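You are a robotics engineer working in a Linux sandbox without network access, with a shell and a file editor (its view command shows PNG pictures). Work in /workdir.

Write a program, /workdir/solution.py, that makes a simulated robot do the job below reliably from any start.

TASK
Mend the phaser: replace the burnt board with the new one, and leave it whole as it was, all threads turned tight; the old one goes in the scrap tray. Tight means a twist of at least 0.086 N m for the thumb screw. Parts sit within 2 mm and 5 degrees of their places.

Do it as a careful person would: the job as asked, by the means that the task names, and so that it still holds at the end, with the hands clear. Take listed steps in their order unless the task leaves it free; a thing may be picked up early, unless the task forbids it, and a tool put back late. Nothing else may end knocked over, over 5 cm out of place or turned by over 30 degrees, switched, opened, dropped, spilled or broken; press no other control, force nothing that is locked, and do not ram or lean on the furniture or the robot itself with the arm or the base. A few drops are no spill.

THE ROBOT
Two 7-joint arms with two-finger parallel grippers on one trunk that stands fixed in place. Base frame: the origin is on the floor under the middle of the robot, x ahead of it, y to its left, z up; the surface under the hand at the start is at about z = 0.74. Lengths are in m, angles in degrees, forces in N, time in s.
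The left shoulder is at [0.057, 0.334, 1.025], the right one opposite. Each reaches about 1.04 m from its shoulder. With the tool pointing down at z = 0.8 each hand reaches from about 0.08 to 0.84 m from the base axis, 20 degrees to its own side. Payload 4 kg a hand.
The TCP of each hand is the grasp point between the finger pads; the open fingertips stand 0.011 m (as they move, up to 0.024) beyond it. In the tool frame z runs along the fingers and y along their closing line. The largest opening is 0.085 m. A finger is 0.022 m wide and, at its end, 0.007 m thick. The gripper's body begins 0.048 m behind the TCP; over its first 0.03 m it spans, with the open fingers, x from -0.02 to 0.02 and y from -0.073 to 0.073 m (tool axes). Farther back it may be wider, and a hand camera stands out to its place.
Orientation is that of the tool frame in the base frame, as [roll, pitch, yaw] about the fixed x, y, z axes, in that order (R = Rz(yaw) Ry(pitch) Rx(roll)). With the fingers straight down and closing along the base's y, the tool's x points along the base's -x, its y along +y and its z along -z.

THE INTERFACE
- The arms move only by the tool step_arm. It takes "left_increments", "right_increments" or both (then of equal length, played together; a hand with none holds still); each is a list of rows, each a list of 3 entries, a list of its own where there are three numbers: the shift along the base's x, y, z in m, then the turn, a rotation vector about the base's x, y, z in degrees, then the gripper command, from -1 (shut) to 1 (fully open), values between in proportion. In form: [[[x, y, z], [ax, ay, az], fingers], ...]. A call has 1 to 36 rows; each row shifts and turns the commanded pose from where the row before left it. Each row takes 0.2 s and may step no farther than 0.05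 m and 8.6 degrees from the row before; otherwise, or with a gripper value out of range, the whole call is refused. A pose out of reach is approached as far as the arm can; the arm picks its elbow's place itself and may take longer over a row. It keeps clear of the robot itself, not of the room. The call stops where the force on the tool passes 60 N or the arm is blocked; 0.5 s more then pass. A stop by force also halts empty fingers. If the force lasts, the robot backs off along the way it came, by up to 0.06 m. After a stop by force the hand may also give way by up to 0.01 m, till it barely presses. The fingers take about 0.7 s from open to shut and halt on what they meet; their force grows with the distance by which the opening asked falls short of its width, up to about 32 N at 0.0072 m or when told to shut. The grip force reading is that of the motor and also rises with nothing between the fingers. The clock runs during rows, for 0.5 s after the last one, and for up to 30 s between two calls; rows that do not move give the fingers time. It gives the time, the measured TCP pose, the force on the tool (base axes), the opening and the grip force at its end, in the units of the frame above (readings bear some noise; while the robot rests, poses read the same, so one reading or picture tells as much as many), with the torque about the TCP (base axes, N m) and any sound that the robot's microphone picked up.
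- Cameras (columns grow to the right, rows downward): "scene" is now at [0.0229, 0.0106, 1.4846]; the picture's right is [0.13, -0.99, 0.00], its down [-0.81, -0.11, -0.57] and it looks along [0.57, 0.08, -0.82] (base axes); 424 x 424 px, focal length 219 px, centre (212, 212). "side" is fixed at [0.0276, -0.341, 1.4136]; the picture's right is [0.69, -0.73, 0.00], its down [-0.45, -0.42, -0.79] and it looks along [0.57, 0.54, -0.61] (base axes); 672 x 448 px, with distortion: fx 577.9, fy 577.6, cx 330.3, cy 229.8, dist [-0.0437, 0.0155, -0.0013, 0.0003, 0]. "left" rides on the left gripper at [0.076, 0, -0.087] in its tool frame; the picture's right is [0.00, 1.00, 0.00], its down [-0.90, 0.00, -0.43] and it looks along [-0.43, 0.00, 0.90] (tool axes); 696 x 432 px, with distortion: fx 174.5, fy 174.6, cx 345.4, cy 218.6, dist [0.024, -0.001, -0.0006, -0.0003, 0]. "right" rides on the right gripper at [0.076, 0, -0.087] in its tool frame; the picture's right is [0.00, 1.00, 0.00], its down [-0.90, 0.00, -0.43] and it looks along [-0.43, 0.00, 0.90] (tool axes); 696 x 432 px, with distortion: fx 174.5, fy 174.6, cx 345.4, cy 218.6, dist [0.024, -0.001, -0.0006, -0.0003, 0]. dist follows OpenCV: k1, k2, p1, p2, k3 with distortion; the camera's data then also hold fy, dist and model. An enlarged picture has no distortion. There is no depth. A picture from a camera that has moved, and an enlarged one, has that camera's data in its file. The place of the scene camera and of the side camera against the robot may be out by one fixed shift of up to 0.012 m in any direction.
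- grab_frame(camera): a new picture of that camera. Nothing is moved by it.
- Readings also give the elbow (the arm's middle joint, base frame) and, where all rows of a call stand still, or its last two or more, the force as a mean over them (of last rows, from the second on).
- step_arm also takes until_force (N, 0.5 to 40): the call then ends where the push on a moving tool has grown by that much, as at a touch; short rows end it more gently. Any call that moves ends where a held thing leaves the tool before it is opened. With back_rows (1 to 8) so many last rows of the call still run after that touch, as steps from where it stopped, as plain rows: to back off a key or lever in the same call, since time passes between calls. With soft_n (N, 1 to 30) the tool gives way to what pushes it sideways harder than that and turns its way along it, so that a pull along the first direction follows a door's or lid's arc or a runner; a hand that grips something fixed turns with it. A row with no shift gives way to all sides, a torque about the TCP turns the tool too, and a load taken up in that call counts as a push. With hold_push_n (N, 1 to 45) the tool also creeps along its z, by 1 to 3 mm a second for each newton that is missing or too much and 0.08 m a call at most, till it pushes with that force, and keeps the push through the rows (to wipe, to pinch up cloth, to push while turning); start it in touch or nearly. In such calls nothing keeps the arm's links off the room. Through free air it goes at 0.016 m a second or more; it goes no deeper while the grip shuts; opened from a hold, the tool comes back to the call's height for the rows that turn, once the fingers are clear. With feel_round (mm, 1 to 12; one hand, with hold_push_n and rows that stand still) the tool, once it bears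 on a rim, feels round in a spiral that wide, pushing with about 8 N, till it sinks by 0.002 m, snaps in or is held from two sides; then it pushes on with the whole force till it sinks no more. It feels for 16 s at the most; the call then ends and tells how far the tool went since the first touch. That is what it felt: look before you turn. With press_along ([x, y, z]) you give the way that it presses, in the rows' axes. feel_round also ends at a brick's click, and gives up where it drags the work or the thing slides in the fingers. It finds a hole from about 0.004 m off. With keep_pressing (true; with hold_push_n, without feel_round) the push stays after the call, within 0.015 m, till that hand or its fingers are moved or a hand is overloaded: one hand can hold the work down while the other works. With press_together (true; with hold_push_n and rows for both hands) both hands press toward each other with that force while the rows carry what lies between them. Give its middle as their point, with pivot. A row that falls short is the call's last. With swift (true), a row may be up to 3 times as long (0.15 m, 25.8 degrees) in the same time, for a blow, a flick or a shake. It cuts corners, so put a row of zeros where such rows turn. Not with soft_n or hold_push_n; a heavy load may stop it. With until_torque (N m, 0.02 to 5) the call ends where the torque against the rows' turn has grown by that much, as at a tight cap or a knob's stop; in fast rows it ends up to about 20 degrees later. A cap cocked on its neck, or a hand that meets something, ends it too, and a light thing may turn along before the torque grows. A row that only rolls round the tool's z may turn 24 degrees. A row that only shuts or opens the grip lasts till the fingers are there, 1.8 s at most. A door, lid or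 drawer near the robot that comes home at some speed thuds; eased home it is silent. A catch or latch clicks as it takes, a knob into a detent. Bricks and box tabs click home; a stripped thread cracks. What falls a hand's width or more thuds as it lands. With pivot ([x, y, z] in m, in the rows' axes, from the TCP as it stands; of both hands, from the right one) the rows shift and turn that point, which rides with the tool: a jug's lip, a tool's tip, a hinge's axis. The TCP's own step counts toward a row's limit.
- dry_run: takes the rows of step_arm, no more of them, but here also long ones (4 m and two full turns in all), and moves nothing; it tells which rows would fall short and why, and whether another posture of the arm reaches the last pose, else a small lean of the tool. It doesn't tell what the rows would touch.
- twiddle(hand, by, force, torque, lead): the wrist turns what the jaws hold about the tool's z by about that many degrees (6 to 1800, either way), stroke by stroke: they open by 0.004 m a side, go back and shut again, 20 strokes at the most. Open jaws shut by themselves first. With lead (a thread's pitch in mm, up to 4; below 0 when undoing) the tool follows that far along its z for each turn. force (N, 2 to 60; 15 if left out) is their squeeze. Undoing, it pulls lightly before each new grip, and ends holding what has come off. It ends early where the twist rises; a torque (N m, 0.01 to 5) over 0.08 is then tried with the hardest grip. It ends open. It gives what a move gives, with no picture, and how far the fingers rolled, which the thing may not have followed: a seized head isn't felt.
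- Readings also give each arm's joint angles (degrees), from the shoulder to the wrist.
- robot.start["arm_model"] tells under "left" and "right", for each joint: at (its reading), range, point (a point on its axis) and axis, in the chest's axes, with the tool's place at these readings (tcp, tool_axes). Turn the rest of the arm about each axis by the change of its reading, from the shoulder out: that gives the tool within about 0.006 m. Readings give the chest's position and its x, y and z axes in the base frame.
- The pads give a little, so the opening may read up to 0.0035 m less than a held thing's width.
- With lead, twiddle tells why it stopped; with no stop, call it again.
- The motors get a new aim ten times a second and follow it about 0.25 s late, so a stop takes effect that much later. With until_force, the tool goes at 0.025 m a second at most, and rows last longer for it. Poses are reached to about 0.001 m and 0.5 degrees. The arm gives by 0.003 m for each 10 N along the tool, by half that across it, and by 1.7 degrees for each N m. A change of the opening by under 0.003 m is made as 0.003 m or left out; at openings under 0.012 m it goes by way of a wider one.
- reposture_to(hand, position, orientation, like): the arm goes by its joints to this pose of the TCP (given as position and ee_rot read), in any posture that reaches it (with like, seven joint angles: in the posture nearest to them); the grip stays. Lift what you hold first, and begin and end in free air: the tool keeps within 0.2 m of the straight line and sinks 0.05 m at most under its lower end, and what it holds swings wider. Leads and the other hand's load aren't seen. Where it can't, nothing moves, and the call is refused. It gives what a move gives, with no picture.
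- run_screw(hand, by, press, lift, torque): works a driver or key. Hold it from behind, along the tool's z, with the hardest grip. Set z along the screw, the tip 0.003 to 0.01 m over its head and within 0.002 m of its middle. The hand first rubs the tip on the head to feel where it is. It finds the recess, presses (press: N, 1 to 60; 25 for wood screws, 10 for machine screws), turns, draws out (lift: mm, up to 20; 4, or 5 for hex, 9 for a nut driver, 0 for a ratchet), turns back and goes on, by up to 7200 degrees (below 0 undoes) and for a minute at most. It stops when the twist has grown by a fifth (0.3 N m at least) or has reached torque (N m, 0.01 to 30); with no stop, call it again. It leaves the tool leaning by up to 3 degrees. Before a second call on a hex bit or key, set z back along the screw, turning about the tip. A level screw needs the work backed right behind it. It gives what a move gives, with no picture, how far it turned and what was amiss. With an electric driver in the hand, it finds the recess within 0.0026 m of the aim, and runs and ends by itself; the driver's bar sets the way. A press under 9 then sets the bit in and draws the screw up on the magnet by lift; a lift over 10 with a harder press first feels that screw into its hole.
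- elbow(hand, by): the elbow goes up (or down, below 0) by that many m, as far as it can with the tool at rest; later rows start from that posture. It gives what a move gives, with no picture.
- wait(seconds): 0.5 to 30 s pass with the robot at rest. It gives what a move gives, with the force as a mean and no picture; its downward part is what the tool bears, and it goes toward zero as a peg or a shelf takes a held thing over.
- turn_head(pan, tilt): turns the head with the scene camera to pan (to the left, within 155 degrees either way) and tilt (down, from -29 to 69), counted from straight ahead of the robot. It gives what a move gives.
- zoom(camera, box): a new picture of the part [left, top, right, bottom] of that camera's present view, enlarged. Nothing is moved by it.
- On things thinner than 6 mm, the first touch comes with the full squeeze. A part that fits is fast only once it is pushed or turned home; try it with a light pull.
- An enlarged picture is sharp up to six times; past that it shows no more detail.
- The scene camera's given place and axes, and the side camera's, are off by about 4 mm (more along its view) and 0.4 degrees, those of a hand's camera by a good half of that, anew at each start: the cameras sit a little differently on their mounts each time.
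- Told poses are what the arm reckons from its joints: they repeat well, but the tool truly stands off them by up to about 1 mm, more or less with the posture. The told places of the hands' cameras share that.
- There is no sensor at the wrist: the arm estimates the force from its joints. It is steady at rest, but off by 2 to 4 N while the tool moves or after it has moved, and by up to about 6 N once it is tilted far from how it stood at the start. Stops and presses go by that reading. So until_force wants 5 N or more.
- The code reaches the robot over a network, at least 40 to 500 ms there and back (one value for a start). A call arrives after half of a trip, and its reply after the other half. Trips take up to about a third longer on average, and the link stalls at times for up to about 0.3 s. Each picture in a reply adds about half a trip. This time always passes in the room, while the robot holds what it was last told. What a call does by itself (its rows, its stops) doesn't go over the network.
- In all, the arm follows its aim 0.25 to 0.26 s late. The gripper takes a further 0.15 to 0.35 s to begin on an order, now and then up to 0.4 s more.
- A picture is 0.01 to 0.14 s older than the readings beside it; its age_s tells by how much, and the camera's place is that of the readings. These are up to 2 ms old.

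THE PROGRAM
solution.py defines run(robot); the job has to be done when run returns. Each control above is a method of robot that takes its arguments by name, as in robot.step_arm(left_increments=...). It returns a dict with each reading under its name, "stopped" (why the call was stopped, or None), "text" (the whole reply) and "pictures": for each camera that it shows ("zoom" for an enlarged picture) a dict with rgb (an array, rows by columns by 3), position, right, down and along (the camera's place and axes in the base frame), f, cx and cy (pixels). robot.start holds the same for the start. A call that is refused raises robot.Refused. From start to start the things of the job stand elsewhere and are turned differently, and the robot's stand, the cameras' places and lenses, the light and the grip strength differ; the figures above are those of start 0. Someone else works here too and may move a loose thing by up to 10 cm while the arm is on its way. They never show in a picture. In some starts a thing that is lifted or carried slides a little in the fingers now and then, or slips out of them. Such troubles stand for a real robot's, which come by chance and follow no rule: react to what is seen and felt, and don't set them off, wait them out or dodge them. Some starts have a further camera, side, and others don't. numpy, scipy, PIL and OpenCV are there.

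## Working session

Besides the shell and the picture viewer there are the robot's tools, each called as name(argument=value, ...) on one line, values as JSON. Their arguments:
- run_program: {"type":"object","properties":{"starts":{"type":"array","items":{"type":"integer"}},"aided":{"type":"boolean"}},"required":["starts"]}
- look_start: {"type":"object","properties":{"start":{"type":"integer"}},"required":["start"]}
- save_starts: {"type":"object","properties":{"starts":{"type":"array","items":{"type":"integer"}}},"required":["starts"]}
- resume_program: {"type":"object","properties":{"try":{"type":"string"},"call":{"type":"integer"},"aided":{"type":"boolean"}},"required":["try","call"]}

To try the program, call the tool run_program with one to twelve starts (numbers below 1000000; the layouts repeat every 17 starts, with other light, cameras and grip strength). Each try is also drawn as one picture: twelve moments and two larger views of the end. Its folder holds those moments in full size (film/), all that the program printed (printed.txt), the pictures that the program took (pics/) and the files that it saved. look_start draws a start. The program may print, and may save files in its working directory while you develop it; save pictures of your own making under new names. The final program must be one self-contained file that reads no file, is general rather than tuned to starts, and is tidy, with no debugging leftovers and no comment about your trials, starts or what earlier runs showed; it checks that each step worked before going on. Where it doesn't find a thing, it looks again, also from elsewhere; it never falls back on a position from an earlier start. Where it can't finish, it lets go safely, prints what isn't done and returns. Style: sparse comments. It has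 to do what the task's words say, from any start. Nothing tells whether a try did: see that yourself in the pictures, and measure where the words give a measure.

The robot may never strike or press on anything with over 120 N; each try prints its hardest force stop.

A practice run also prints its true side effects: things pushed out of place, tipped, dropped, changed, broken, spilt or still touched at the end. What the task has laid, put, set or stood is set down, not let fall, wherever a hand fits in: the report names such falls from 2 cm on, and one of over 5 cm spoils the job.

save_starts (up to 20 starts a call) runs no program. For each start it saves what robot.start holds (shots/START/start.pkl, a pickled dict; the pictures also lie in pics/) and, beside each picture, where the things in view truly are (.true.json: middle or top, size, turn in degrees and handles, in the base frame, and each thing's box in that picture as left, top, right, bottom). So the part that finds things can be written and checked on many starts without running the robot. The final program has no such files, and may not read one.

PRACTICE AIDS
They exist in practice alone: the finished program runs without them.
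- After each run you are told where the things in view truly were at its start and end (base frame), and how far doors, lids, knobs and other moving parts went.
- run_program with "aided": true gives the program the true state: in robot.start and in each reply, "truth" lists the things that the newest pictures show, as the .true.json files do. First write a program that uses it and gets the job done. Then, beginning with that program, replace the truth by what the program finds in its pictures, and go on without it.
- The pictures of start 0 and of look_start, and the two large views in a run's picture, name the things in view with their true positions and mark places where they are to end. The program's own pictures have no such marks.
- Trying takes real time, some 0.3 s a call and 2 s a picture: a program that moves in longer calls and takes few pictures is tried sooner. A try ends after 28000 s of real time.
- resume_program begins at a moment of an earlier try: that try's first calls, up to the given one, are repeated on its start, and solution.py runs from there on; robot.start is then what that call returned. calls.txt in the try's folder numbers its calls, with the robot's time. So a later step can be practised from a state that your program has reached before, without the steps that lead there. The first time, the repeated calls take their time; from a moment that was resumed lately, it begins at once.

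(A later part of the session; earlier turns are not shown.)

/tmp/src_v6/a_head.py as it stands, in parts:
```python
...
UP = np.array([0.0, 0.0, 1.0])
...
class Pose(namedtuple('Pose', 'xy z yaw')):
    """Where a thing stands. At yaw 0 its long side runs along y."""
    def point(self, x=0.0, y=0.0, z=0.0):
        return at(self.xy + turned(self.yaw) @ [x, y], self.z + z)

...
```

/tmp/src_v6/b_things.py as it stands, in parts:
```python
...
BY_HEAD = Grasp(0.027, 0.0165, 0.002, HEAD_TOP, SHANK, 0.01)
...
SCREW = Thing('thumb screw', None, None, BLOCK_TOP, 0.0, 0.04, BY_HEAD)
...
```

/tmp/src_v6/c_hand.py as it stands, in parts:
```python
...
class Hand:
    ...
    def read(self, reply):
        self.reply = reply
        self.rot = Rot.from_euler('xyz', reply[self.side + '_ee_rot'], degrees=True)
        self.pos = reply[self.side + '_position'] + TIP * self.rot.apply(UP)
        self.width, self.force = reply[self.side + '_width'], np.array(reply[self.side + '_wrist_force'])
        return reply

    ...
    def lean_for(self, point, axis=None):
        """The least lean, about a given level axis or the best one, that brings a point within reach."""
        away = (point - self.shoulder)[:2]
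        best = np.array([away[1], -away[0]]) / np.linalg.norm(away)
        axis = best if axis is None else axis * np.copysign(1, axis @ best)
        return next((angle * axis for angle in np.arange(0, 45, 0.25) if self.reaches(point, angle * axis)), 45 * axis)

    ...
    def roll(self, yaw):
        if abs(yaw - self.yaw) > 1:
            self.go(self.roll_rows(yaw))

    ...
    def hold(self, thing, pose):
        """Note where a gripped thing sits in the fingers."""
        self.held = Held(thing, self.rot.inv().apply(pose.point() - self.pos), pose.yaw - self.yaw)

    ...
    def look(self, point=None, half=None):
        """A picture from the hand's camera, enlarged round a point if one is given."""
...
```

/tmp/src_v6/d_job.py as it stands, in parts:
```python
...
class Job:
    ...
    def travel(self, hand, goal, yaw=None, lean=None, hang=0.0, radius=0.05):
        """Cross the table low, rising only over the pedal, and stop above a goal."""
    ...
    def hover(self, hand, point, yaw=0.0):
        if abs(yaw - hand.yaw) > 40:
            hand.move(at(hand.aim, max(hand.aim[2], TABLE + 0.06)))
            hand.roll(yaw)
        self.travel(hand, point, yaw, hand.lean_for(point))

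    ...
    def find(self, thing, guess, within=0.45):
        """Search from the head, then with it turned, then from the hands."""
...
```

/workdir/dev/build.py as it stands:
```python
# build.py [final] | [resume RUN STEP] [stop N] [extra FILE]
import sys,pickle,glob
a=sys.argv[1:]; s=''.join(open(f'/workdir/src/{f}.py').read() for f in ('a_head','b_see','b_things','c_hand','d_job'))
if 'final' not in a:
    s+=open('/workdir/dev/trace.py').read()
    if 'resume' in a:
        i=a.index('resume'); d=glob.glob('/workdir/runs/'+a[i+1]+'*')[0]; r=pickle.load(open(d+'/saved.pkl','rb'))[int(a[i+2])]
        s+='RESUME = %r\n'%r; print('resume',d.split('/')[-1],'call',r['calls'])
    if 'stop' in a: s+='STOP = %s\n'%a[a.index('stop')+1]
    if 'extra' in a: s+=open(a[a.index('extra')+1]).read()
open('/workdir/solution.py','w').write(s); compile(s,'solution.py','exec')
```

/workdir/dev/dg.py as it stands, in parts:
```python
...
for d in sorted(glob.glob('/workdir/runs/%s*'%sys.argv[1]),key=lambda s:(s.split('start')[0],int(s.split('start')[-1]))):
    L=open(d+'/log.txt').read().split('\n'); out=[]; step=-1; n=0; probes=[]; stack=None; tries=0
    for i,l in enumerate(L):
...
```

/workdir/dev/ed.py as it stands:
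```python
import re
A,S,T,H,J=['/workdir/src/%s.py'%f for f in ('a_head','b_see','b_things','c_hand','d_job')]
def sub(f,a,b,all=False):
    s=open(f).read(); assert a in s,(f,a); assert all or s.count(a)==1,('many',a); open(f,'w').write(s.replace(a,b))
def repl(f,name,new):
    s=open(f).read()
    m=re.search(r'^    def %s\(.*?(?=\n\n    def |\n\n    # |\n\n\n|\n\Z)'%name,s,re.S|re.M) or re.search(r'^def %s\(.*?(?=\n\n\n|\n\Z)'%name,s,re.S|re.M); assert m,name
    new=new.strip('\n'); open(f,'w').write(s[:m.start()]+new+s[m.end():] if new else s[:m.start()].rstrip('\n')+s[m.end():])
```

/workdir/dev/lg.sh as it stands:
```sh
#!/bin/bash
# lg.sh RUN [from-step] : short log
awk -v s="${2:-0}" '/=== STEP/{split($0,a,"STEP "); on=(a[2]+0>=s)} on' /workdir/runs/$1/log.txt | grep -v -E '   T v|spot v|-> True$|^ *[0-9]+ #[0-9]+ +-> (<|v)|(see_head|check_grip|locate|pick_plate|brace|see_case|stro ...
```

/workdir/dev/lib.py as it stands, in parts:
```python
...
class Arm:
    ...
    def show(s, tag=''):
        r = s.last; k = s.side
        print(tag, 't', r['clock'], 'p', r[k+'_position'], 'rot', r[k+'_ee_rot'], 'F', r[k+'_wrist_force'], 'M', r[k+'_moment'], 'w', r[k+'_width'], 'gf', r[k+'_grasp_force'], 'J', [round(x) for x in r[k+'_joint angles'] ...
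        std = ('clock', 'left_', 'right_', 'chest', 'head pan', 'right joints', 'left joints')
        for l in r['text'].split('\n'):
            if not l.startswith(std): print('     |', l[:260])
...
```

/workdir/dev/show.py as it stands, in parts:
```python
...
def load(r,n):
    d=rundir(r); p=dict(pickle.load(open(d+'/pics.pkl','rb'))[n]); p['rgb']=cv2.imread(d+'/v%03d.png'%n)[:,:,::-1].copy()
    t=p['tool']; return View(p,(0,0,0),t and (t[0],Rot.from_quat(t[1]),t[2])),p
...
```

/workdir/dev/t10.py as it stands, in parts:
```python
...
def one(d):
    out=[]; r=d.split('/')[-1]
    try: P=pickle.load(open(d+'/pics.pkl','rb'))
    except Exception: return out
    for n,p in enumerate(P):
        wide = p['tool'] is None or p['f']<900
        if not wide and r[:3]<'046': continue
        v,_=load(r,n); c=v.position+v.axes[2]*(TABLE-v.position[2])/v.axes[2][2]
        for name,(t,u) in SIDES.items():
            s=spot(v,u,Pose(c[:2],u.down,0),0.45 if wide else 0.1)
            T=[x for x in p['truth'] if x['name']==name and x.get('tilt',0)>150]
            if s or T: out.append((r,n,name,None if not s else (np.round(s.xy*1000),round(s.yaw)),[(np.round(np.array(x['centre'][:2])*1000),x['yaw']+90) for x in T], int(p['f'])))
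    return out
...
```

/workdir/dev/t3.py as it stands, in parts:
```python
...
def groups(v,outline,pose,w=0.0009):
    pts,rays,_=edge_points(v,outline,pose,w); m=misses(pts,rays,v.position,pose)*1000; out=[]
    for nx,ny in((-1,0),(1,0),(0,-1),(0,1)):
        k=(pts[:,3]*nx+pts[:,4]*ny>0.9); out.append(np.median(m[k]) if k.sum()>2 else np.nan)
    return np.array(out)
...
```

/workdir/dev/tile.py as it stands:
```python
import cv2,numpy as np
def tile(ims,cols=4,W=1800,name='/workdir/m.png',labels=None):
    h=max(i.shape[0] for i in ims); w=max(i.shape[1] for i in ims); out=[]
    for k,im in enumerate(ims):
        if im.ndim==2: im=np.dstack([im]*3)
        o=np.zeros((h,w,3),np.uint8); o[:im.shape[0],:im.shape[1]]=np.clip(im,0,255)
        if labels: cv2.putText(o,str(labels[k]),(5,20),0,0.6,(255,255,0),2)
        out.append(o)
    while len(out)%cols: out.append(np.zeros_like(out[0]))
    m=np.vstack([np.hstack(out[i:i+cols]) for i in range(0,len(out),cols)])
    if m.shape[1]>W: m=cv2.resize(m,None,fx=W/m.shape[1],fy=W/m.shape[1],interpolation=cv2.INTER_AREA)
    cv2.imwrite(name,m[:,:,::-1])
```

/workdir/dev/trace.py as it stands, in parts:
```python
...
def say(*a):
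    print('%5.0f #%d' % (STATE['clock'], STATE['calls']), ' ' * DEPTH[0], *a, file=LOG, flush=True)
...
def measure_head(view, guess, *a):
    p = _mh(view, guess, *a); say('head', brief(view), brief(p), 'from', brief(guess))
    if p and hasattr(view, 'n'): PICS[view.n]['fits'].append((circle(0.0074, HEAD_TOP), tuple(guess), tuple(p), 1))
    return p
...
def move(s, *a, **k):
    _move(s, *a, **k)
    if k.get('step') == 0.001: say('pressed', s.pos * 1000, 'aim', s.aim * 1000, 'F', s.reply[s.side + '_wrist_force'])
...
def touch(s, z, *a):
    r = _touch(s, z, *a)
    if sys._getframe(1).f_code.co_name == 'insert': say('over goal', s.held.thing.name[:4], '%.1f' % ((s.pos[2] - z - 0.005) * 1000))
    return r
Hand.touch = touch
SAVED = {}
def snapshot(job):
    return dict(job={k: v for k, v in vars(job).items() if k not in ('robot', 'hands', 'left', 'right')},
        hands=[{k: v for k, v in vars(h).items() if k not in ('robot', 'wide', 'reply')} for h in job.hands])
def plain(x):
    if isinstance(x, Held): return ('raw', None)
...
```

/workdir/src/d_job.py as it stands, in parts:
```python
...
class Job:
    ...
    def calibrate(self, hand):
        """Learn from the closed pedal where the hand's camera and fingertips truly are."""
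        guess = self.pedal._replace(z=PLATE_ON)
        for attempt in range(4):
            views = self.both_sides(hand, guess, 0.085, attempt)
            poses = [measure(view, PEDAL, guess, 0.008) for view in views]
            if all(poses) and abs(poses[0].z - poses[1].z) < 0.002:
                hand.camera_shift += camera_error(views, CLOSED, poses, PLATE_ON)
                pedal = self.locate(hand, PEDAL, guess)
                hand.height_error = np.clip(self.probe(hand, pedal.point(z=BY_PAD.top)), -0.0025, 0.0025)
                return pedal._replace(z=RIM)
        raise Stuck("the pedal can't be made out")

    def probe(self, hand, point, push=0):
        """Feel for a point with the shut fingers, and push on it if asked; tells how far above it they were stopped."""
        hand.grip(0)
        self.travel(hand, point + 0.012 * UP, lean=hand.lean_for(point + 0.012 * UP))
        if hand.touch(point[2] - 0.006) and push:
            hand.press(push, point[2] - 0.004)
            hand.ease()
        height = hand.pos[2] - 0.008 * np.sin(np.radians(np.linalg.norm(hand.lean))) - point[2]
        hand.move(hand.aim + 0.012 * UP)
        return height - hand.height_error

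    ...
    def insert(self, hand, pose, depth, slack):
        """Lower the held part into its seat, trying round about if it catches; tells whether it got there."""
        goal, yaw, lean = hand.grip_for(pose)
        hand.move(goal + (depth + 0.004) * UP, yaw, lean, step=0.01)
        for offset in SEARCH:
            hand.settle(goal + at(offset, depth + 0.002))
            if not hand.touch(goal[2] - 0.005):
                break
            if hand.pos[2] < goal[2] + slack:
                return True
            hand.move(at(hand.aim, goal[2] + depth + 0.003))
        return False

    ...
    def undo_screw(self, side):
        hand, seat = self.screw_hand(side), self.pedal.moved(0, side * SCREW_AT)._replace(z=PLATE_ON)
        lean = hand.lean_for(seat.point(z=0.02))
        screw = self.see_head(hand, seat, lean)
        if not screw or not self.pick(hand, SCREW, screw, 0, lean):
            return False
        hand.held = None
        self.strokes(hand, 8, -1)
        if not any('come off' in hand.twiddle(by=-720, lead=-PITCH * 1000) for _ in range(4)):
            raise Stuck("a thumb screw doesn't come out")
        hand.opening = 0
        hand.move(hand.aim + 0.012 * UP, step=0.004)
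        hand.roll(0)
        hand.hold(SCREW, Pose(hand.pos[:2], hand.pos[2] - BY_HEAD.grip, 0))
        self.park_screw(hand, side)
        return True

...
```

```bash
cd /workdir; cat > /tmp/t8.py <<'E'
import pickle,glob,re,numpy as np,cv2
np.set_printoptions(precision=1,suppress=True,linewidth=200)
for d in sorted(glob.glob('/workdir/runs/0[67]*_start*')):
    r=d.split('/')[-1]
    if r[:3] not in ('066','070'): continue
    L=open(d+'/log.txt').read(); P=pickle.load(open(d+'/pics.pkl','rb'))
    L=L[:L.find('STEP 1')]
    for m in re.finditer(r'-> \(v(\d+) v(\d+)\)',L):
        ps=[P[int(k)] for k in m.groups()]
        if not all(p['fits'] for p in ps): continue
        z=[p['fits'][0][2][1]*1000 for p in ps]
        print(r,m.groups(),'dz %.1f'%(z[0]-z[1]),[(round(p['f'],1),round(p['cx'],1),round(p['cy'],1)) for p in ps],[cv2.imread(d+'/v%03d.png'%int(k)).shape[:2] for k in m.groups()])
E
python /tmp/t8.py | sed 's/np.float64//g' | awk '{print}' | grep -E "start8[3-9]|start9[0-4]"; grep -n "zoom" runs/070_start87/calls.txt | head -20
```

```text
066_start83 ('2', '3') dz 0.9 [((835.7), (354.4), (267.4)), ((835.3), (349.7), (267.4))] [(434, 696), (434, 696)]
066_start83 ('5', '6') dz 0.6 [((835.3), (349.7), (267.4)), ((824.3), (354.3), (266.6))] [(434, 696), (434, 696)]
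066_start84 ('2', '3') dz -0.5 [((835.3), (349.7), (267.4)), ((824.3), (349.6), (266.6))] [(434, 696), (434, 696)]
066_start84 ('5', '6') dz -0.2 [((835.7), (354.4), (267.4)), ((835.3), (349.7), (267.4))] [(434, 696), (434, 696)]
066_start85 ('2', '3') dz -0.1 [((835.7), (354.4), (267.4)), ((824.3), (349.6), (266.6))] [(434, 696), (434, 696)]
066_start85 ('5', '6') dz -0.3 [((835.3), (349.7), (267.4)), ((824.3), (349.6), (261.9))] [(434, 696), (434, 696)]
070_start86 ('2', '3') dz 0.1 [((824.3), (354.3), (266.6)), ((835.3), (349.7), (267.4))] [(434, 696), (434, 696)]
070_start86 ('5', '6') dz 0.6 [((824.3), (349.6), (271.4)), ((824.3), (354.3), (271.4))] [(434, 696), (434, 696)]
070_start87 ('2', '3') dz -0.3 [((835.3), (349.7), (272.2)), ((824.3), (349.6), (266.6))] [(434, 696), (434, 696)]
070_start87 ('5', '6') dz 2.3 [((835.3), (344.9), (272.2)), ((824.3), (349.6), (266.6))] [(434, 696), (434, 696)]
070_start87 ('7', '8') dz 2.2 [((858.6), (340.1), (283.6)), ((858.6), (349.7), (283.6))] [(434, 696), (434, 696)]
070_start87 ('9', '10') dz 2.3 [((883.3), (344.8), (295.4)), ((896.5), (349.9), (296.7))] [(434, 696), (434, 696)]
070_start87 ('11', '12') dz 2.3 [((923.5), (344.8), (309.6)), ((923.5), (349.7), (309.6))] [(434, 696), (434, 696)]
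070_start88 ('2', '3') dz 0.5 [((835.7), (354.4), (267.4)), ((824.3), (349.6), (266.6))] [(434, 696), (434, 696)]
070_start88 ('5', '6') dz 0.3 [((824.3), (349.6), (271.4)), ((824.3), (354.3), (266.6))] [(434, 696), (434, 696)]
070_start89 ('2', '3') dz 0.2 [((844.0), (373.6), (224.7)), ((808.4), (326.7), (302.6))] [(434, 696), (434, 696)]
070_start89 ('5', '6') dz 0.2 [((824.3), (349.6), (266.6)), ((835.3), (349.7), (267.4))] [(434, 696), (434, 696)]
070_start90 ('2', '3') dz -1.0 [((824.3), (349.6), (266.6)), ((824.3), (349.6), (271.4))] [(434, 696), (434, 696)]
070_start90 ('5', '6') dz -0.1 [((835.3), (349.7), (267.4)), ((824.3), (349.6), (271.4))] [(434, 696), (434, 696)]
070_start91 ('2', '3') dz -0.1 [((824.3), (349.6), (266.6)), ((824.3), (349.6), (271.4))] [(434, 696), (434, 696)]
070_start91 ('5', '6') dz -0.0 [((835.3), (349.7), (267.4)), ((824.3), (349.6), (271.4))] [(434, 696), (434, 696)]
070_start92 ('2', '3') dz -0.3 [((835.3), (349.7), (267.4)), ((835.3), (349.7), (272.2))] [(434, 696), (434, 696)]
070_start92 ('5', '6') dz -0.3 [((824.3), (349.6), (266.6)), ((824.3), (349.6), (266.6))] [(434, 696), (434, 696)]
070_start93 ('2', '3') dz 0.1 [((835.7), (354.4), (267.4)), ((824.3), (349.6), (266.6))] [(434, 696), (434, 696)]
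070_start93 ('5', '6') dz 0.5 [((824.3), (349.6), (266.6)), ((835.3), (344.9), (267.4))] [(434, 696), (434, 696)]
070_start94 ('2', '3') dz 1.0 [((844.0), (388.0), (224.7)), ((803.1), (317.7), (306.5))] [(434, 696), (434, 696)]
070_start94 ('5', '6') dz -0.5 [((824.3), (349.6), (266.6)), ((835.7), (354.4), (267.4))] [(434, 696), (434, 696)]
9:9 11.7 s zoom
12:12 15.3 s zoom
16:16 25.2 s zoom
18:18 29.4 s zoom
20:20 31.8 s zoom
31:31 55.2 s zoom
33:33 59.3 s zoom
37:37 66.2 s zoom
39:39 70.2 s zoom
43:43 77.0 s zoom
45:45 80.8 s zoom
49:49 87.4 s zoom
51:51 91.2 s zoom
```

```bash
cd /workdir; cat > /tmp/t9.py <<'E'
import sys,time,re; sys.argv=['x']; 
exec(open('/workdir/dev/show.py').read().split("if __name__")[0])
A0=np.array([[0,1,0],[-np.cos(np.radians(25.5)),0,-np.sin(np.radians(25.5))],[-np.sin(np.radians(25.5)),0,np.cos(np.radians(25.5))]])
for r,ks in (('070_start87',range(2,13)),('070_start90',(2,3,5,6)),('070_start94',(2,3,5,6))):
  for k in ks:
    v,p=load(r,k); pos,R,w=v.tool
    ax=R.inv().apply(v.axes); E=Rot.from_matrix(ax.T@A0).as_rotvec(degrees=True)
    print(r,k,'tool',pos*1000,R.as_euler('xyz',degrees=True),'cam in tool',R.inv().apply(v.position-pos)*1000,'axes err',E,'fit',np.r_[p['fits'][0][2][0]*1000,p['fits'][0][2][1]*1000,p['fits'][0][2][2]])
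E
python /tmp/t9.py; sed -n 26,40p runs/070_start87/calls.txt; grep -n "pedal\|plate" runs/070_start87/pics/*.true.json 2>/dev/null | head
```

```text
070_start87 2 tool [547.2 -64.9 910.7] [-179.9    0.     0.2] cam in tool [ 75.6    0.21 -86.7 ] axes err [-0.08  0.01  0.11] fit [550.6  -58.94 812.73  -0.11]
070_start87 3 tool [547.2 -65.3 909.9] [179.8   0.1 179.9] cam in tool [ 75.35  -0.03 -87.43] axes err [-0.02 -0.03 -0.  ] fit [550.   -60.61 813.01  -0.06]
070_start87 4 tool [547.2 -65.2 905.6] [179.8   0.1 180. ] cam in tool [ 75.55   1.02 -85.55] axes err [-0.   -0.06  0.07] fit [549.98 -59.84 811.5   -0.05]
070_start87 5 tool [549.2 -58.7 910.5] [-179.7   -0.2    0.1] cam in tool [ 76.05   0.35 -86.87] axes err [-0.09  0.   -0.07] fit [550.62 -56.03 813.61   0.47]
070_start87 6 tool [550.3 -59.3 910.3] [-179.9    0.   179.8] cam in tool [ 76.45  -0.39 -87.13] axes err [ 0.01 -0.11 -0.03] fit [550.42 -61.9  811.29   0.27]
070_start87 7 tool [549.5 -58.5 917.6] [-179.7   -0.1   10.4] cam in tool [ 75.68   0.47 -87.2 ] axes err [-0.06  0.1  -0.  ] fit [550.32 -56.19 813.53   0.47]
070_start87 8 tool [550.2 -59.5 917.9] [-179.8    0.   179.9] cam in tool [ 76.05   0.09 -87.33] axes err [ 0.03 -0.02  0.2 ] fit [550.37 -62.14 811.28   0.26]
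070_start87 9 tool [549.1 -58.7 925.9] [-179.9    0.1   19.4] cam in tool [ 75.2    0.38 -87.56] axes err [-0.08  0.12 -0.07] fit [549.68 -56.56 813.75   0.38]
070_start87 10 tool [550.2 -59.4 926.5] [-179.8    0.   179.9] cam in tool [ 76.05   0.19 -87.43] axes err [ 0.04 -0.02  0.17] fit [550.36 -61.86 811.46   0.26]
070_start87 11 tool [550.2 -59.2 934.4] [-179.7    0.    30.1] cam in tool [ 75.21   0.11 -87.23] axes err [-0.04  0.02 -0.06] fit [549.37 -56.82 813.72   0.42]
070_start87 12 tool [549.8 -59.9 934. ] [-179.8    0.2  179.8] cam in tool [ 76.15   0.25 -87.6 ] axes err [ 0.02 -0.02  0.15] fit [550.21 -62.   811.46   0.25]
070_start90 2 tool [533.4  -9.5 910.1] [179.9  -0.1   0.2] cam in tool [ 75.45   0.32 -87.27] axes err [-0.07  0.15  0.17] fit [547.57 -10.09 812.15  -0.17]
070_start90 3 tool [533.7  -9.6 910. ] [-180.     0.1  180. ] cam in tool [ 76.05  -0.3  -87.53] axes err [-0.01 -0.13 -0.02] fit [553.02 -10.25 813.13  -0.12]
070_start90 5 tool [550.5 -10.9 910.8] [-179.9   -0.3    0.3] cam in tool [ 75.86  -0.06 -86.8 ] axes err [-0.03  0.08  0.02] fit [551.99 -10.53 812.48  -0.13]
070_start90 6 tool [550.8 -10.1 910.4] [ 179.9    0.1 -179.8] cam in tool [ 76.05  -0.08 -87.03] axes err [ 0.06 -0.08  0.11] fit [548.6  -10.03 812.55  -0.12]
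070_start94 2 tool [ 676.7 -109.2  909.6] [173.6  -8.9   1. ] cam in tool [ 75.88   0.48 -87.09] axes err [0.   0.02 0.21] fit [ 702.04 -111.54  811.33   -0.1 ]
070_start94 3 tool [ 676.7 -109.1  910.1] [-173.5    8.8 -179.4] cam in tool [ 75.37  -0.23 -86.98] axes err [-0.07 -0.06  0.03] fit [ 699.05 -108.17  810.29   -0.17]
070_start94 5 tool [ 700.5 -109.6  910.4] [-179.8    0.2    0.1] cam in tool [ 75.84  -0.17 -87.33] axes err [ 0.06  0.13 -0.02] fit [ 699.94 -105.72  812.93    0.19]
070_start94 6 tool [ 700.5 -109.9  910.5] [ 179.9    0.1 -179.9] cam in tool [ 75.5    0.48 -87.3 ] axes err [-0.02 -0.03  0.14] fit [ 700.59 -112.67  813.48    0.15]
26 43.0 s step_arm
27 44.3 s step_arm
28 48.0 s step_arm
29 51.4 s step_arm
30 54.7 s step_arm
31 55.2 s zoom
32 58.8 s step_arm
33 59.3 s zoom
34 61.0 s step_arm
35 62.4 s step_arm
36 65.7 s step_arm
37 66.2 s zoom
38 69.8 s step_arm
39 70.2 s zoom
40 72.1 s step_arm
```

```bash
cd /workdir; cat > /tmp/e2.py <<'E'
exec(open('/workdir/dev/ed.py').read())
sub(J,"abs(poses[0].z - poses[1].z) < 0.002","abs(poses[0].z - poses[1].z) < 0.004")
sub(J,"""        hand.opening = 0
        hand.move(hand.aim + 0.012 * UP, step=0.004)
        hand.roll(0)
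        hand.hold(SCREW, Pose(hand.pos[:2], hand.pos[2] - BY_HEAD.grip, 0))
""","""        hand.opening = 0
        freed = Pose(hand.pos[:2], hand.pos[2] - BY_HEAD.grip, hand.yaw)
        hand.hold(SCREW, measure_head(hand.look(freed.point(), SCREW.half), freed) or freed)
        hand.move(hand.aim + 0.012 * UP, step=0.004)
        hand.roll(0)
""")
sub(J,"if not hand.touch(goal[2] - 0.005):","if not hand.touch(goal[2] - 0.008):")
sub('/workdir/dev/trace.py',"z - 0.005) * 1000","z - 0.008) * 1000")
E
python /tmp/e2.py; python dev/build.py
```

```text
(no output)
```

run_program(starts=[87,98])

```text
start 87: the program ran to its end; ended at 3649 s after 1058 calls; force stops 0; side effects: none; picture: runs/071_start87/film.png
truly, at the start (base frame, m): back plate middle [0.55, -0.06, 0.813], turned -90.0 degrees; new board middle [0.309, 0.004, 0.752], turned -45.0 degrees; thumb screw middle [0.55, -0.007, 0.813], turned -90.0 degrees; thumb screw middle [0.55, -0.112, 0.813], turned -90.0 degrees; scrap top [0.612, -0.243, 0.744], turned -90.0 degrees; bone top nut middle [0.515, 0.351, 0.753], turned 0.0 degrees; phaser pedal middle [0.55, -0.06, 0.783], turned -90.0 degrees; pole piece middle [0.532, -0.346, 0.759], turned -90.0 degrees; pole piece middle [0.532, -0.378, 0.759], turned -90.0 degrees; screw block middle [0.505, -0.23, 0.749], turned -90.0 degrees; pole piece middle [0.568, -0.346, 0.759], turned -90.0 degrees; bush washer middle [0.533, 0.399, 0.757], turned -90.0 degrees; bush nut middle [0.495, 0.399, 0.752], turned -39.0 degrees; pole piece middle [0.532, -0.41, 0.759], turned -90.0 degrees; pole piece middle [0.568, -0.378, 0.759], turned -90.0 degrees; pole piece middle [0.568, -0.41, 0.759], turned -90.0 degrees
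truly, at the end (base frame, m): back plate middle [0.55, -0.06, 0.813], turned -89.0 degrees; new board middle [0.55, -0.046, 0.792], turned -90.0 degrees; thumb screw middle [0.498, -0.209, 0.759], turned 16.0 degrees; thumb screw middle [0.501, -0.253, 0.759], turned 81.0 degrees; burnt board middle [0.61, -0.242, 0.756], turned -90.0 degrees; scrap top [0.612, -0.243, 0.744], turned -90.0 degrees; bush nut middle [0.495, 0.399, 0.752], turned -39.0 degrees; bone top nut middle [0.515, 0.351, 0.753], turned 0.0 degrees; bush nut middle [0.495, 0.441, 0.752], turned -56.0 degrees; pole piece middle [0.532, -0.346, 0.759], turned -90.0 degrees; pole piece middle [0.532, -0.378, 0.759], turned -90.0 degrees; ukulele neck middle [0.41, 0.548, 0.767], turned -90.0 degrees; pole piece middle [0.532, -0.41, 0.759], turned -90.0 degrees; bush washer middle [0.533, 0.399, 0.757], turned -90.0 degrees; pole piece middle [0.532, -0.442, 0.759], turned -90.0 degrees; bush nut middle [0.495, 0.483, 0.752], turned -73.0 degrees
Stopped: it failed time and again. Not done: tightening the left screw, tightening the right screw.
ran through at 3649 s

start 98: the program ran to its end; ended at 1005 s after 375 calls; force stops 0; side effects: none; picture: runs/071_start98/film.png
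truly, at the start (base frame, m): back plate middle [0.65, 0.09, 0.813], turned -90.0 degrees; new board middle [0.506, 0.11, 0.752], turned -31.0 degrees; thumb screw middle [0.65, 0.143, 0.813], turned -90.0 degrees; thumb screw middle [0.65, 0.037, 0.813], turned -90.0 degrees; scrap top [0.712, -0.093, 0.744], turned -90.0 degrees; pole piece middle [0.632, -0.196, 0.759], turned -90.0 degrees; pole piece middle [0.632, -0.228, 0.759], turned -90.0 degrees; pole piece middle [0.632, -0.26, 0.759], turned -90.0 degrees; screw block middle [0.605, -0.08, 0.749], turned -90.0 degrees; pole piece middle [0.668, -0.196, 0.759], turned -90.0 degrees; pole piece middle [0.668, -0.228, 0.759], turned -90.0 degrees; pole piece middle [0.632, -0.292, 0.759], turned -90.0 degrees; pole block middle [0.65, -0.244, 0.748], turned -90.0 degrees; pole piece middle [0.668, -0.26, 0.759], turned -90.0 degrees; pole piece middle [0.668, -0.292, 0.759], turned -90.0 degrees; bone top nut middle [0.615, 0.501, 0.753], turned 0.0 degrees
truly, at the end (base frame, m): back plate middle [0.65, 0.089, 0.813], turned -90.0 degrees; new board middle [0.65, 0.104, 0.792], turned -89.0 degrees; thumb screw middle [0.649, 0.142, 0.813], turned 139.0 degrees; thumb screw middle [0.65, 0.037, 0.813], turned 34.0 degrees; burnt board middle [0.71, -0.094, 0.756], turned -90.0 degrees; scrap top [0.713, -0.093, 0.744], turned -90.0 degrees; pole piece middle [0.632, -0.292, 0.759], turned -90.0 degrees; pole piece middle [0.632, -0.26, 0.759], turned -90.0 degrees; bone top nut middle [0.615, 0.501, 0.753], turned 0.0 degrees; pole piece middle [0.632, -0.228, 0.759], turned -90.0 degrees; bush nut middle [0.595, 0.549, 0.752], turned -39.0 degrees; pole piece middle [0.668, -0.292, 0.759],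 turned -90.0 degrees; pole piece middle [0.632, -0.196, 0.759], turned -90.0 degrees; pole block middle [0.65, -0.244, 0.748], turned -90.0 degrees; pole piece middle [0.668, -0.26, 0.759], turned -90.0 degrees; bush washer middle [0.633, 0.549, 0.757], turned -90.0 degrees
ran through at 1005 s
```

```bash
cd /workdir; grep -n "probe" -A4 runs/071_start87/log.txt | grep -E "probe|-> [-0-9]" | cut -c1-120 | head -50; dev/lg.sh 071_start87 7 | head -60
```

```text
26:   32 #20    probe  L [0.5503 -0.0598 0.8205]
29-   42 #25    -> 0.0003608
44:   61 #35    probe  R [0.5501 -0.0591 0.8205]
47-   72 #40    -> -0.0009278
177:  504 #182   probe  R [0.5513 -0.0447 0.8040] 30
181-  527 #195   -> 0.001614
182:  527 #195   probe  R [0.5513 -0.0447 0.8040]
185-  537 #200   -> 0.001708
186:  537 #200   probe  R [0.5513 -0.0447 0.8040] 30
190-  559 #213   -> 0.001914
191:  559 #213   probe  R [0.5513 -0.0447 0.8040]
194-  569 #218   -> 0.001614
266:  780 #306   probe  R [0.5498 -0.0446 0.8040] 30
270-  803 #319   -> -0.001392
271:  803 #319   probe  R [0.5498 -0.0446 0.8040]
274-  813 #324   -> -0.001492
302:  852 #349   probe  R [0.5503 -0.0599 0.8205]
305-  862 #354   -> -0.0005861
345: 1056 #405   probe  R [0.5504 -0.0071 0.8250]
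348- 1065 #410   -> 0.001184
410: 1397 #486   probe  R [0.5505 -0.0073 0.8250]
413- 1406 #491   -> 0.001314
475: 1748 #578   probe  R [0.5503 -0.0063 0.8250]
478- 1758 #583   -> 0.001389
540: 2099 #665   probe  R [0.5507 -0.0062 0.8250]
543- 2108 #670   -> 0.001286
605: 2454 #758   probe  R [0.5504 -0.0070 0.8250]
608- 2463 #763   -> 0.001414
670: 2802 #847   probe  R [0.5512 -0.0069 0.8250]
673- 2811 #852   -> 0.001308
735: 3146 #933   probe  R [0.5515 -0.0063 0.8250]
738- 3155 #938   -> 0.001208
799: 3491 #1019   probe  R [0.5510 -0.0077 0.8250]
802- 3500 #1024   -> 0.001414
 866 #357 === STEP 7 tightening the left screw
 866 #357 fit_screw 1
 866 #357 start_screw R 1
 869 #359 fit v46 280 <502.7 -230.0 758.0 y-1.0> q0.54 from <502.4 -230.0 758.0 y-1.0>
 873 #362 head v47 <502.5 -207.8 758.0 y0.0> from <503.1 -208.0 758.0 y0.0>
 873 #362 pick R thumb screw <502.5 -207.8 758.0 y0.0> 0 [0.0000 -0.0000]
 879 #365 * r uf8 [ 502.8 -207.4 760.2] [-179.7, 0.0, -179.9] F [1.2, -1.4, 0.3] w 0.0267 
 879 #366 head v48 <502.4 -207.8 758.0 y0.0> from <502.5 -207.8 758.0 y0.0>
 885 #370 settled [-0.3 -0.2 0.4] lean [ 0. -0.] yaw 0.0 J [-22, 66, -71, 102, 68, 68, 109]
 890 #373 fit v49 16 <550.4 -7.1 811.5 y0.0> q0.88 from <549.9 -7.4 811.5 y0.0>
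 890 #374 head v50 <549.3 -6.2 841.4 y0.0> from <549.3 -6.8 841.4 y0.0>
 890 #374 insert R <550.4 -7.1 816.0 y0.0> 0.0045 0.0023
 895 #376 settled [-0.1 0.2 0.3] lean [0. 0.] yaw 0.0 J [6, 66, -71, 70, 61, 82, 111]
 897 #377 * r uf6 [549.2 -7.4 818. ] [-179.7, 0.2, -179.8] F [-0.2, -1.5, 0.5] w 0.0165 STOP
 899 #378 * r uf6 [549.2 -7.4 818. ] [-179.7, 0.2, -179.8] F [0.1, -1.5, 0.2] w 0.0165 STOP
 899 #378 over goal thum -0.3
 907 #384 settled [-0.4 -0.3 0.2] lean [ 0. -0.] yaw 0.2 J [6, 67, -70, 70, 61, 81, 111]
 979 #391 tighten R <550.4 -7.1 811.5 y0.0>
 1017 #392 * r {'hand': 'right', 'by': 720, 'lead': 0.7, 'torque': 0.15} [551.2 -6.6 818.5] [179.8, 0.7, 24.9] F [0.5, -1.2, 0.4] w 0.0252 fingers rolled: 289.0 | strokes: 4 | stopped: the twist at the wrist ro
 1023 #397 settled [-0.3 -0.6 -0.1] lean [-0.5 0.6] yaw -155.1 J [40, 49, 14, 71, -11, 62, -1]
 1035 #398 * r {'hand': 'right', 'by': 720, 'lead': 0.7, 'torque': 0.15} [550.1 -7.2 813.6] [-179.8, 0.8, 19.1] F [-0.8, -1.6, -0.2] w 0.0252 fingers rolled: 2.0 | strokes: 2 | stopped: the twist at the wrist r
 1041 #402 settled [ 0.3 -0. 0. ] lean [-0.1 0.8] yaw -160.9 J [40, 49, 14, 71, -13, 62, -6]
 1053 #403 * r {'hand': 'right', 'by': 720, 'lead': 0.7, 'torque': 0.15} [551.6 -7. 813.8] [-179.5, 0.8, 14.6] F [0.1, -0.5, -0.7] w 0.0252 fingers rolled: 2.0 | strokes: 2 | stopped: the twist at the wrist ros
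 1056 #405 probe R [0.5504 -0.0071 0.8250]
 1062 #408 * r uf6 [549.8 -7. 825.3] [179.7, -0.1, 14.6] F [0.5, -1.2, 1.1] w 0.0 STOP
 1064 #409 * r uf6 [549.8 -7. 825.3] [179.7, -0.1, 14.6] F [0.8, -0.8, 0.8] w 0.0 STOP
 1065 #410 -> 0.001184
 1065 #410 undo_screw 1
 1072 #414 head v51 <550.6 -7.2 811.5 y-0.0> from <549.9 -7.4 811.5 y-0.0>
 1072 #414 pick R thumb screw <550.6 -7.2 811.5 y-0.0> 0 [0.0000 -0.0000]
 1077 #417 * r uf8 [550.4 -7.3 813.5] [-179.6, -0.1, 179.9] F [-1.0, -0.7, 1.1] w 0.0267 
 1078 #418 settled [-0.1 -0. 0.2] lean [ 0. -0.] yaw 0.0 J [10, 60, -54, 70, 48, 73, 117]
 1186 #428 * r {'hand': 'right', 'by': -720, 'lead': -0.7} [550.2 -7.1 822.4] [-180.0, -0.2, -130.3] F [0.8, -0.8, -0.3] w 0.0165 fingers rolled: -230.0 | strokes: 2 | stopped: it has come off its thread and is
 1186 #429 head v52 <549.0 -6.4 820.4 y49.7> from <550.1 -7.2 820.4 y49.7>
 1191 #431 park_screw R 1
 1191 #431 carry_to R screw block 0.022 0 0.045
 1194 #433 fit v53 280 <505.3 -230.6 758.0 y-0.9> q0.62 from <505.2 -230.4 758.0 y-0.6>
 1194 #434 head v54 <503.1 -208.2 804.0 y0.0> from <502.6 -207.7 804.0 y0.0>
 1194 #434 insert R <505.6 -208.6 758.0 y0.0> 0.009 0.0045
 1198 #436 settled [-0.2 0. -0.4] lean [-0.2 0.1] yaw 0.0 J [1, 42, -21, 102, 22, 41, 146]
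 1201 #437 * r uf6 [ 505.7 -209.2 758.7] [-179.8, -0.1, 180.0] F [0.1, -1.8, 1.6] w 0.0165 STOP
 1203 #438 * r uf6 [ 505.7 -209.2 758.7] [-179.8, -0.1, 180.0] F [0.1, -1.7, 1.1] w 0.0165 STOP
 1203 #438 over goal thum -0.6
 1206 #440 -> False
 1211 #442 home r [-83, 10, -86, 104, 10, 75, 175]
 1211 #442 fit_screw 1
 1211 #442 start_screw R 1
 1214 #444 fit v55 280 <503.9 -230.2 758.0 y-0.9> q0.72 from <503.7 -230.3 758.0 y-0.7>
 1218 #447 head v56 <503.7 -208.3 758.0 y0.0> from <504.3 -208.2 758.0 y0.0>
 1218 #447 pick R thumb screw <503.7 -208.3 758.0 y0.0> 0 [0.0000 -0.0000]
 1223 #450 * r uf8 [ 503.4 -208.3 759.4] [179.8, 0.0, -180.0] F [0.8, -1.6, -0.1] w 0.0273 
 1223 #451 head v57 <503.3 -208.1 758.0 y0.0> from <503.7 -208.3 758.0 y0.0>
 1225 #452 settled [-0.1 0. -0.2] lean [ 0. -0.] yaw 0.0 J [-12, 50, -45, 102, 46, 48, 125]
 1230 #455 fit v58 16 <550.5 -7.3 811.5 y0.0> q0.94 from <549.9 -7.4 811.5 y0.0>
 1230 #456 head v59 <549.5 -6.3 841.8 y0.0> from <549.6 -6.9 841.8 y0.0>
 1230 #456 insert R <550.5 -7.3 816.0 y0.0> 0.0045 0.0023
 1239 #461 settled [-0.3 -0.6 -0.3] lean [0. 0.] yaw 0.0 J [12, 56, -46, 70, 39, 69, 122]
 1241 #462 * r uf6 [550.5 -7.6 817.6] [179.9, 0.1, -179.9] F [0.5, -2.2, 0.8] w 0.0165 STOP
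 1243 #463 * r uf6 [550.5 -7.7 817.6] [179.9, 0.2, -179.9] F [0.2, -2.6, 0.6] w 0.0165 STOP
 1243 #463 over goal thum -0.3
```

```bash
cd /workdir; cat > /tmp/e3.py <<'E'
exec(open('/workdir/dev/ed.py').read())
sub(J,"self.travel(hand, point + 0.012 * UP, lean=hand.lean_for(point + 0.012 * UP))","self.hover(hand, point + 0.012 * UP)")
sub('/workdir/dev/trace.py',"Hand.touch = touch\n","""Hand.touch = touch
_probe = Job.probe
def probe(s, h, *a):
    r = _probe(s, h, *a); say('PROBED %.1f' % (r * 1000), h.side[0], 'z %.1f' % (a[0][2] * 1000), 'lean', h.lean, [round(x) for x in h.reply[h.side + '_joint angles']]); return r
Job.probe = probe
""")
E
python /tmp/e3.py; python dev/build.py; sed -n 177,200p runs/071_start87/log.txt | cut -c1-170
```

```text
  504 #182   probe  R [0.5513 -0.0447 0.8040] 30
  512 #185    * r {'until_force': 6} [550.7 -44.9 804.8] [179.9, 0.1, 0.0] F [-0.2, -1.5, 1.7] w 0.0 stopped in row 15 (right hand): the force on the tool change
  514 #186    * r {'until_force': 6} [550.8 -44.8 804.8] [179.9, 0.0, 0.0] F [-0.4, -1.1, 1.7] w 0.0 stopped in row 4 (right hand): the force on the tool changed
  523 #193    press r 30 n 7 dpos [-0.1 -0.1 -0.3] daim [ -5.5  -3.4 -21. ] F [-1.7 -0.9 33.6]
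  527 #195   -> 0.001614
  527 #195   probe  R [0.5513 -0.0447 0.8040]
  534 #198    * r {'until_force': 6} [551.8 -45.4 804.8] [179.9, 0.0, 0.0] F [-1.3, -1.4, 0.9] w 0.0 stopped in row 16 (right hand): the force on the tool change
  536 #199    * r {'until_force': 6} [551.8 -45.3 804.8] [179.9, 0.1, 0.0] F [-1.4, -0.6, 1.2] w 0.0 stopped in row 4 (right hand): the force on the tool changed
  537 #200   -> 0.001708
  537 #200   probe  R [0.5513 -0.0447 0.8040] 30
  544 #203    * r {'until_force': 6} [550.5 -44.7 805. ] [-180.0, -0.1, 0.0] F [-0.9, -2.0, 1.3] w 0.0 stopped in row 16 (right hand): the force on the tool change
  546 #204    * r {'until_force': 6} [550.7 -44.6 805. ] [-180.0, -0.1, 0.0] F [-0.8, -1.4, 1.0] w 0.0 stopped in row 3 (right hand): the force on the tool changed
  555 #211    press r 30 n 7 dpos [ 0.1 -0.1 -0.2] daim [ -5.6  -4.1 -21. ] F [-1.6 -1.4 32. ]
  559 #213   -> 0.001914
  559 #213   probe  R [0.5513 -0.0447 0.8040]
  566 #216    * r {'until_force': 6} [551.2 -44.5 804.7] [180.0, 0.0, 0.0] F [-0.4, -1.2, 0.5] w 0.0 stopped in row 16 (right hand): the force on the tool change
  568 #217    * r {'until_force': 6} [551.4 -44.4 804.7] [180.0, -0.1, 0.0] F [-0.1, -0.8, 0.2] w 0.0 stopped in row 4 (right hand): the force on the tool changed
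  569 #218   -> 0.001614
  569 #218   LOST in fit_new_board (new board <551.3 -44.7 788.5 y0.3>)
  569 #218  retrieve  new board new board
  569 #218   sight  R new board
  569 #218    both_sides  R <551.3 -44.7 770.0 y0.3> 0.16 0
  585 #226    -> (v26 v27)
  585 #226    triangulate ((v26 v27) new board <551.3 -44.7 788.5 y0.3>) -> <550.1 -44.8 789.0 y-90.0>
```

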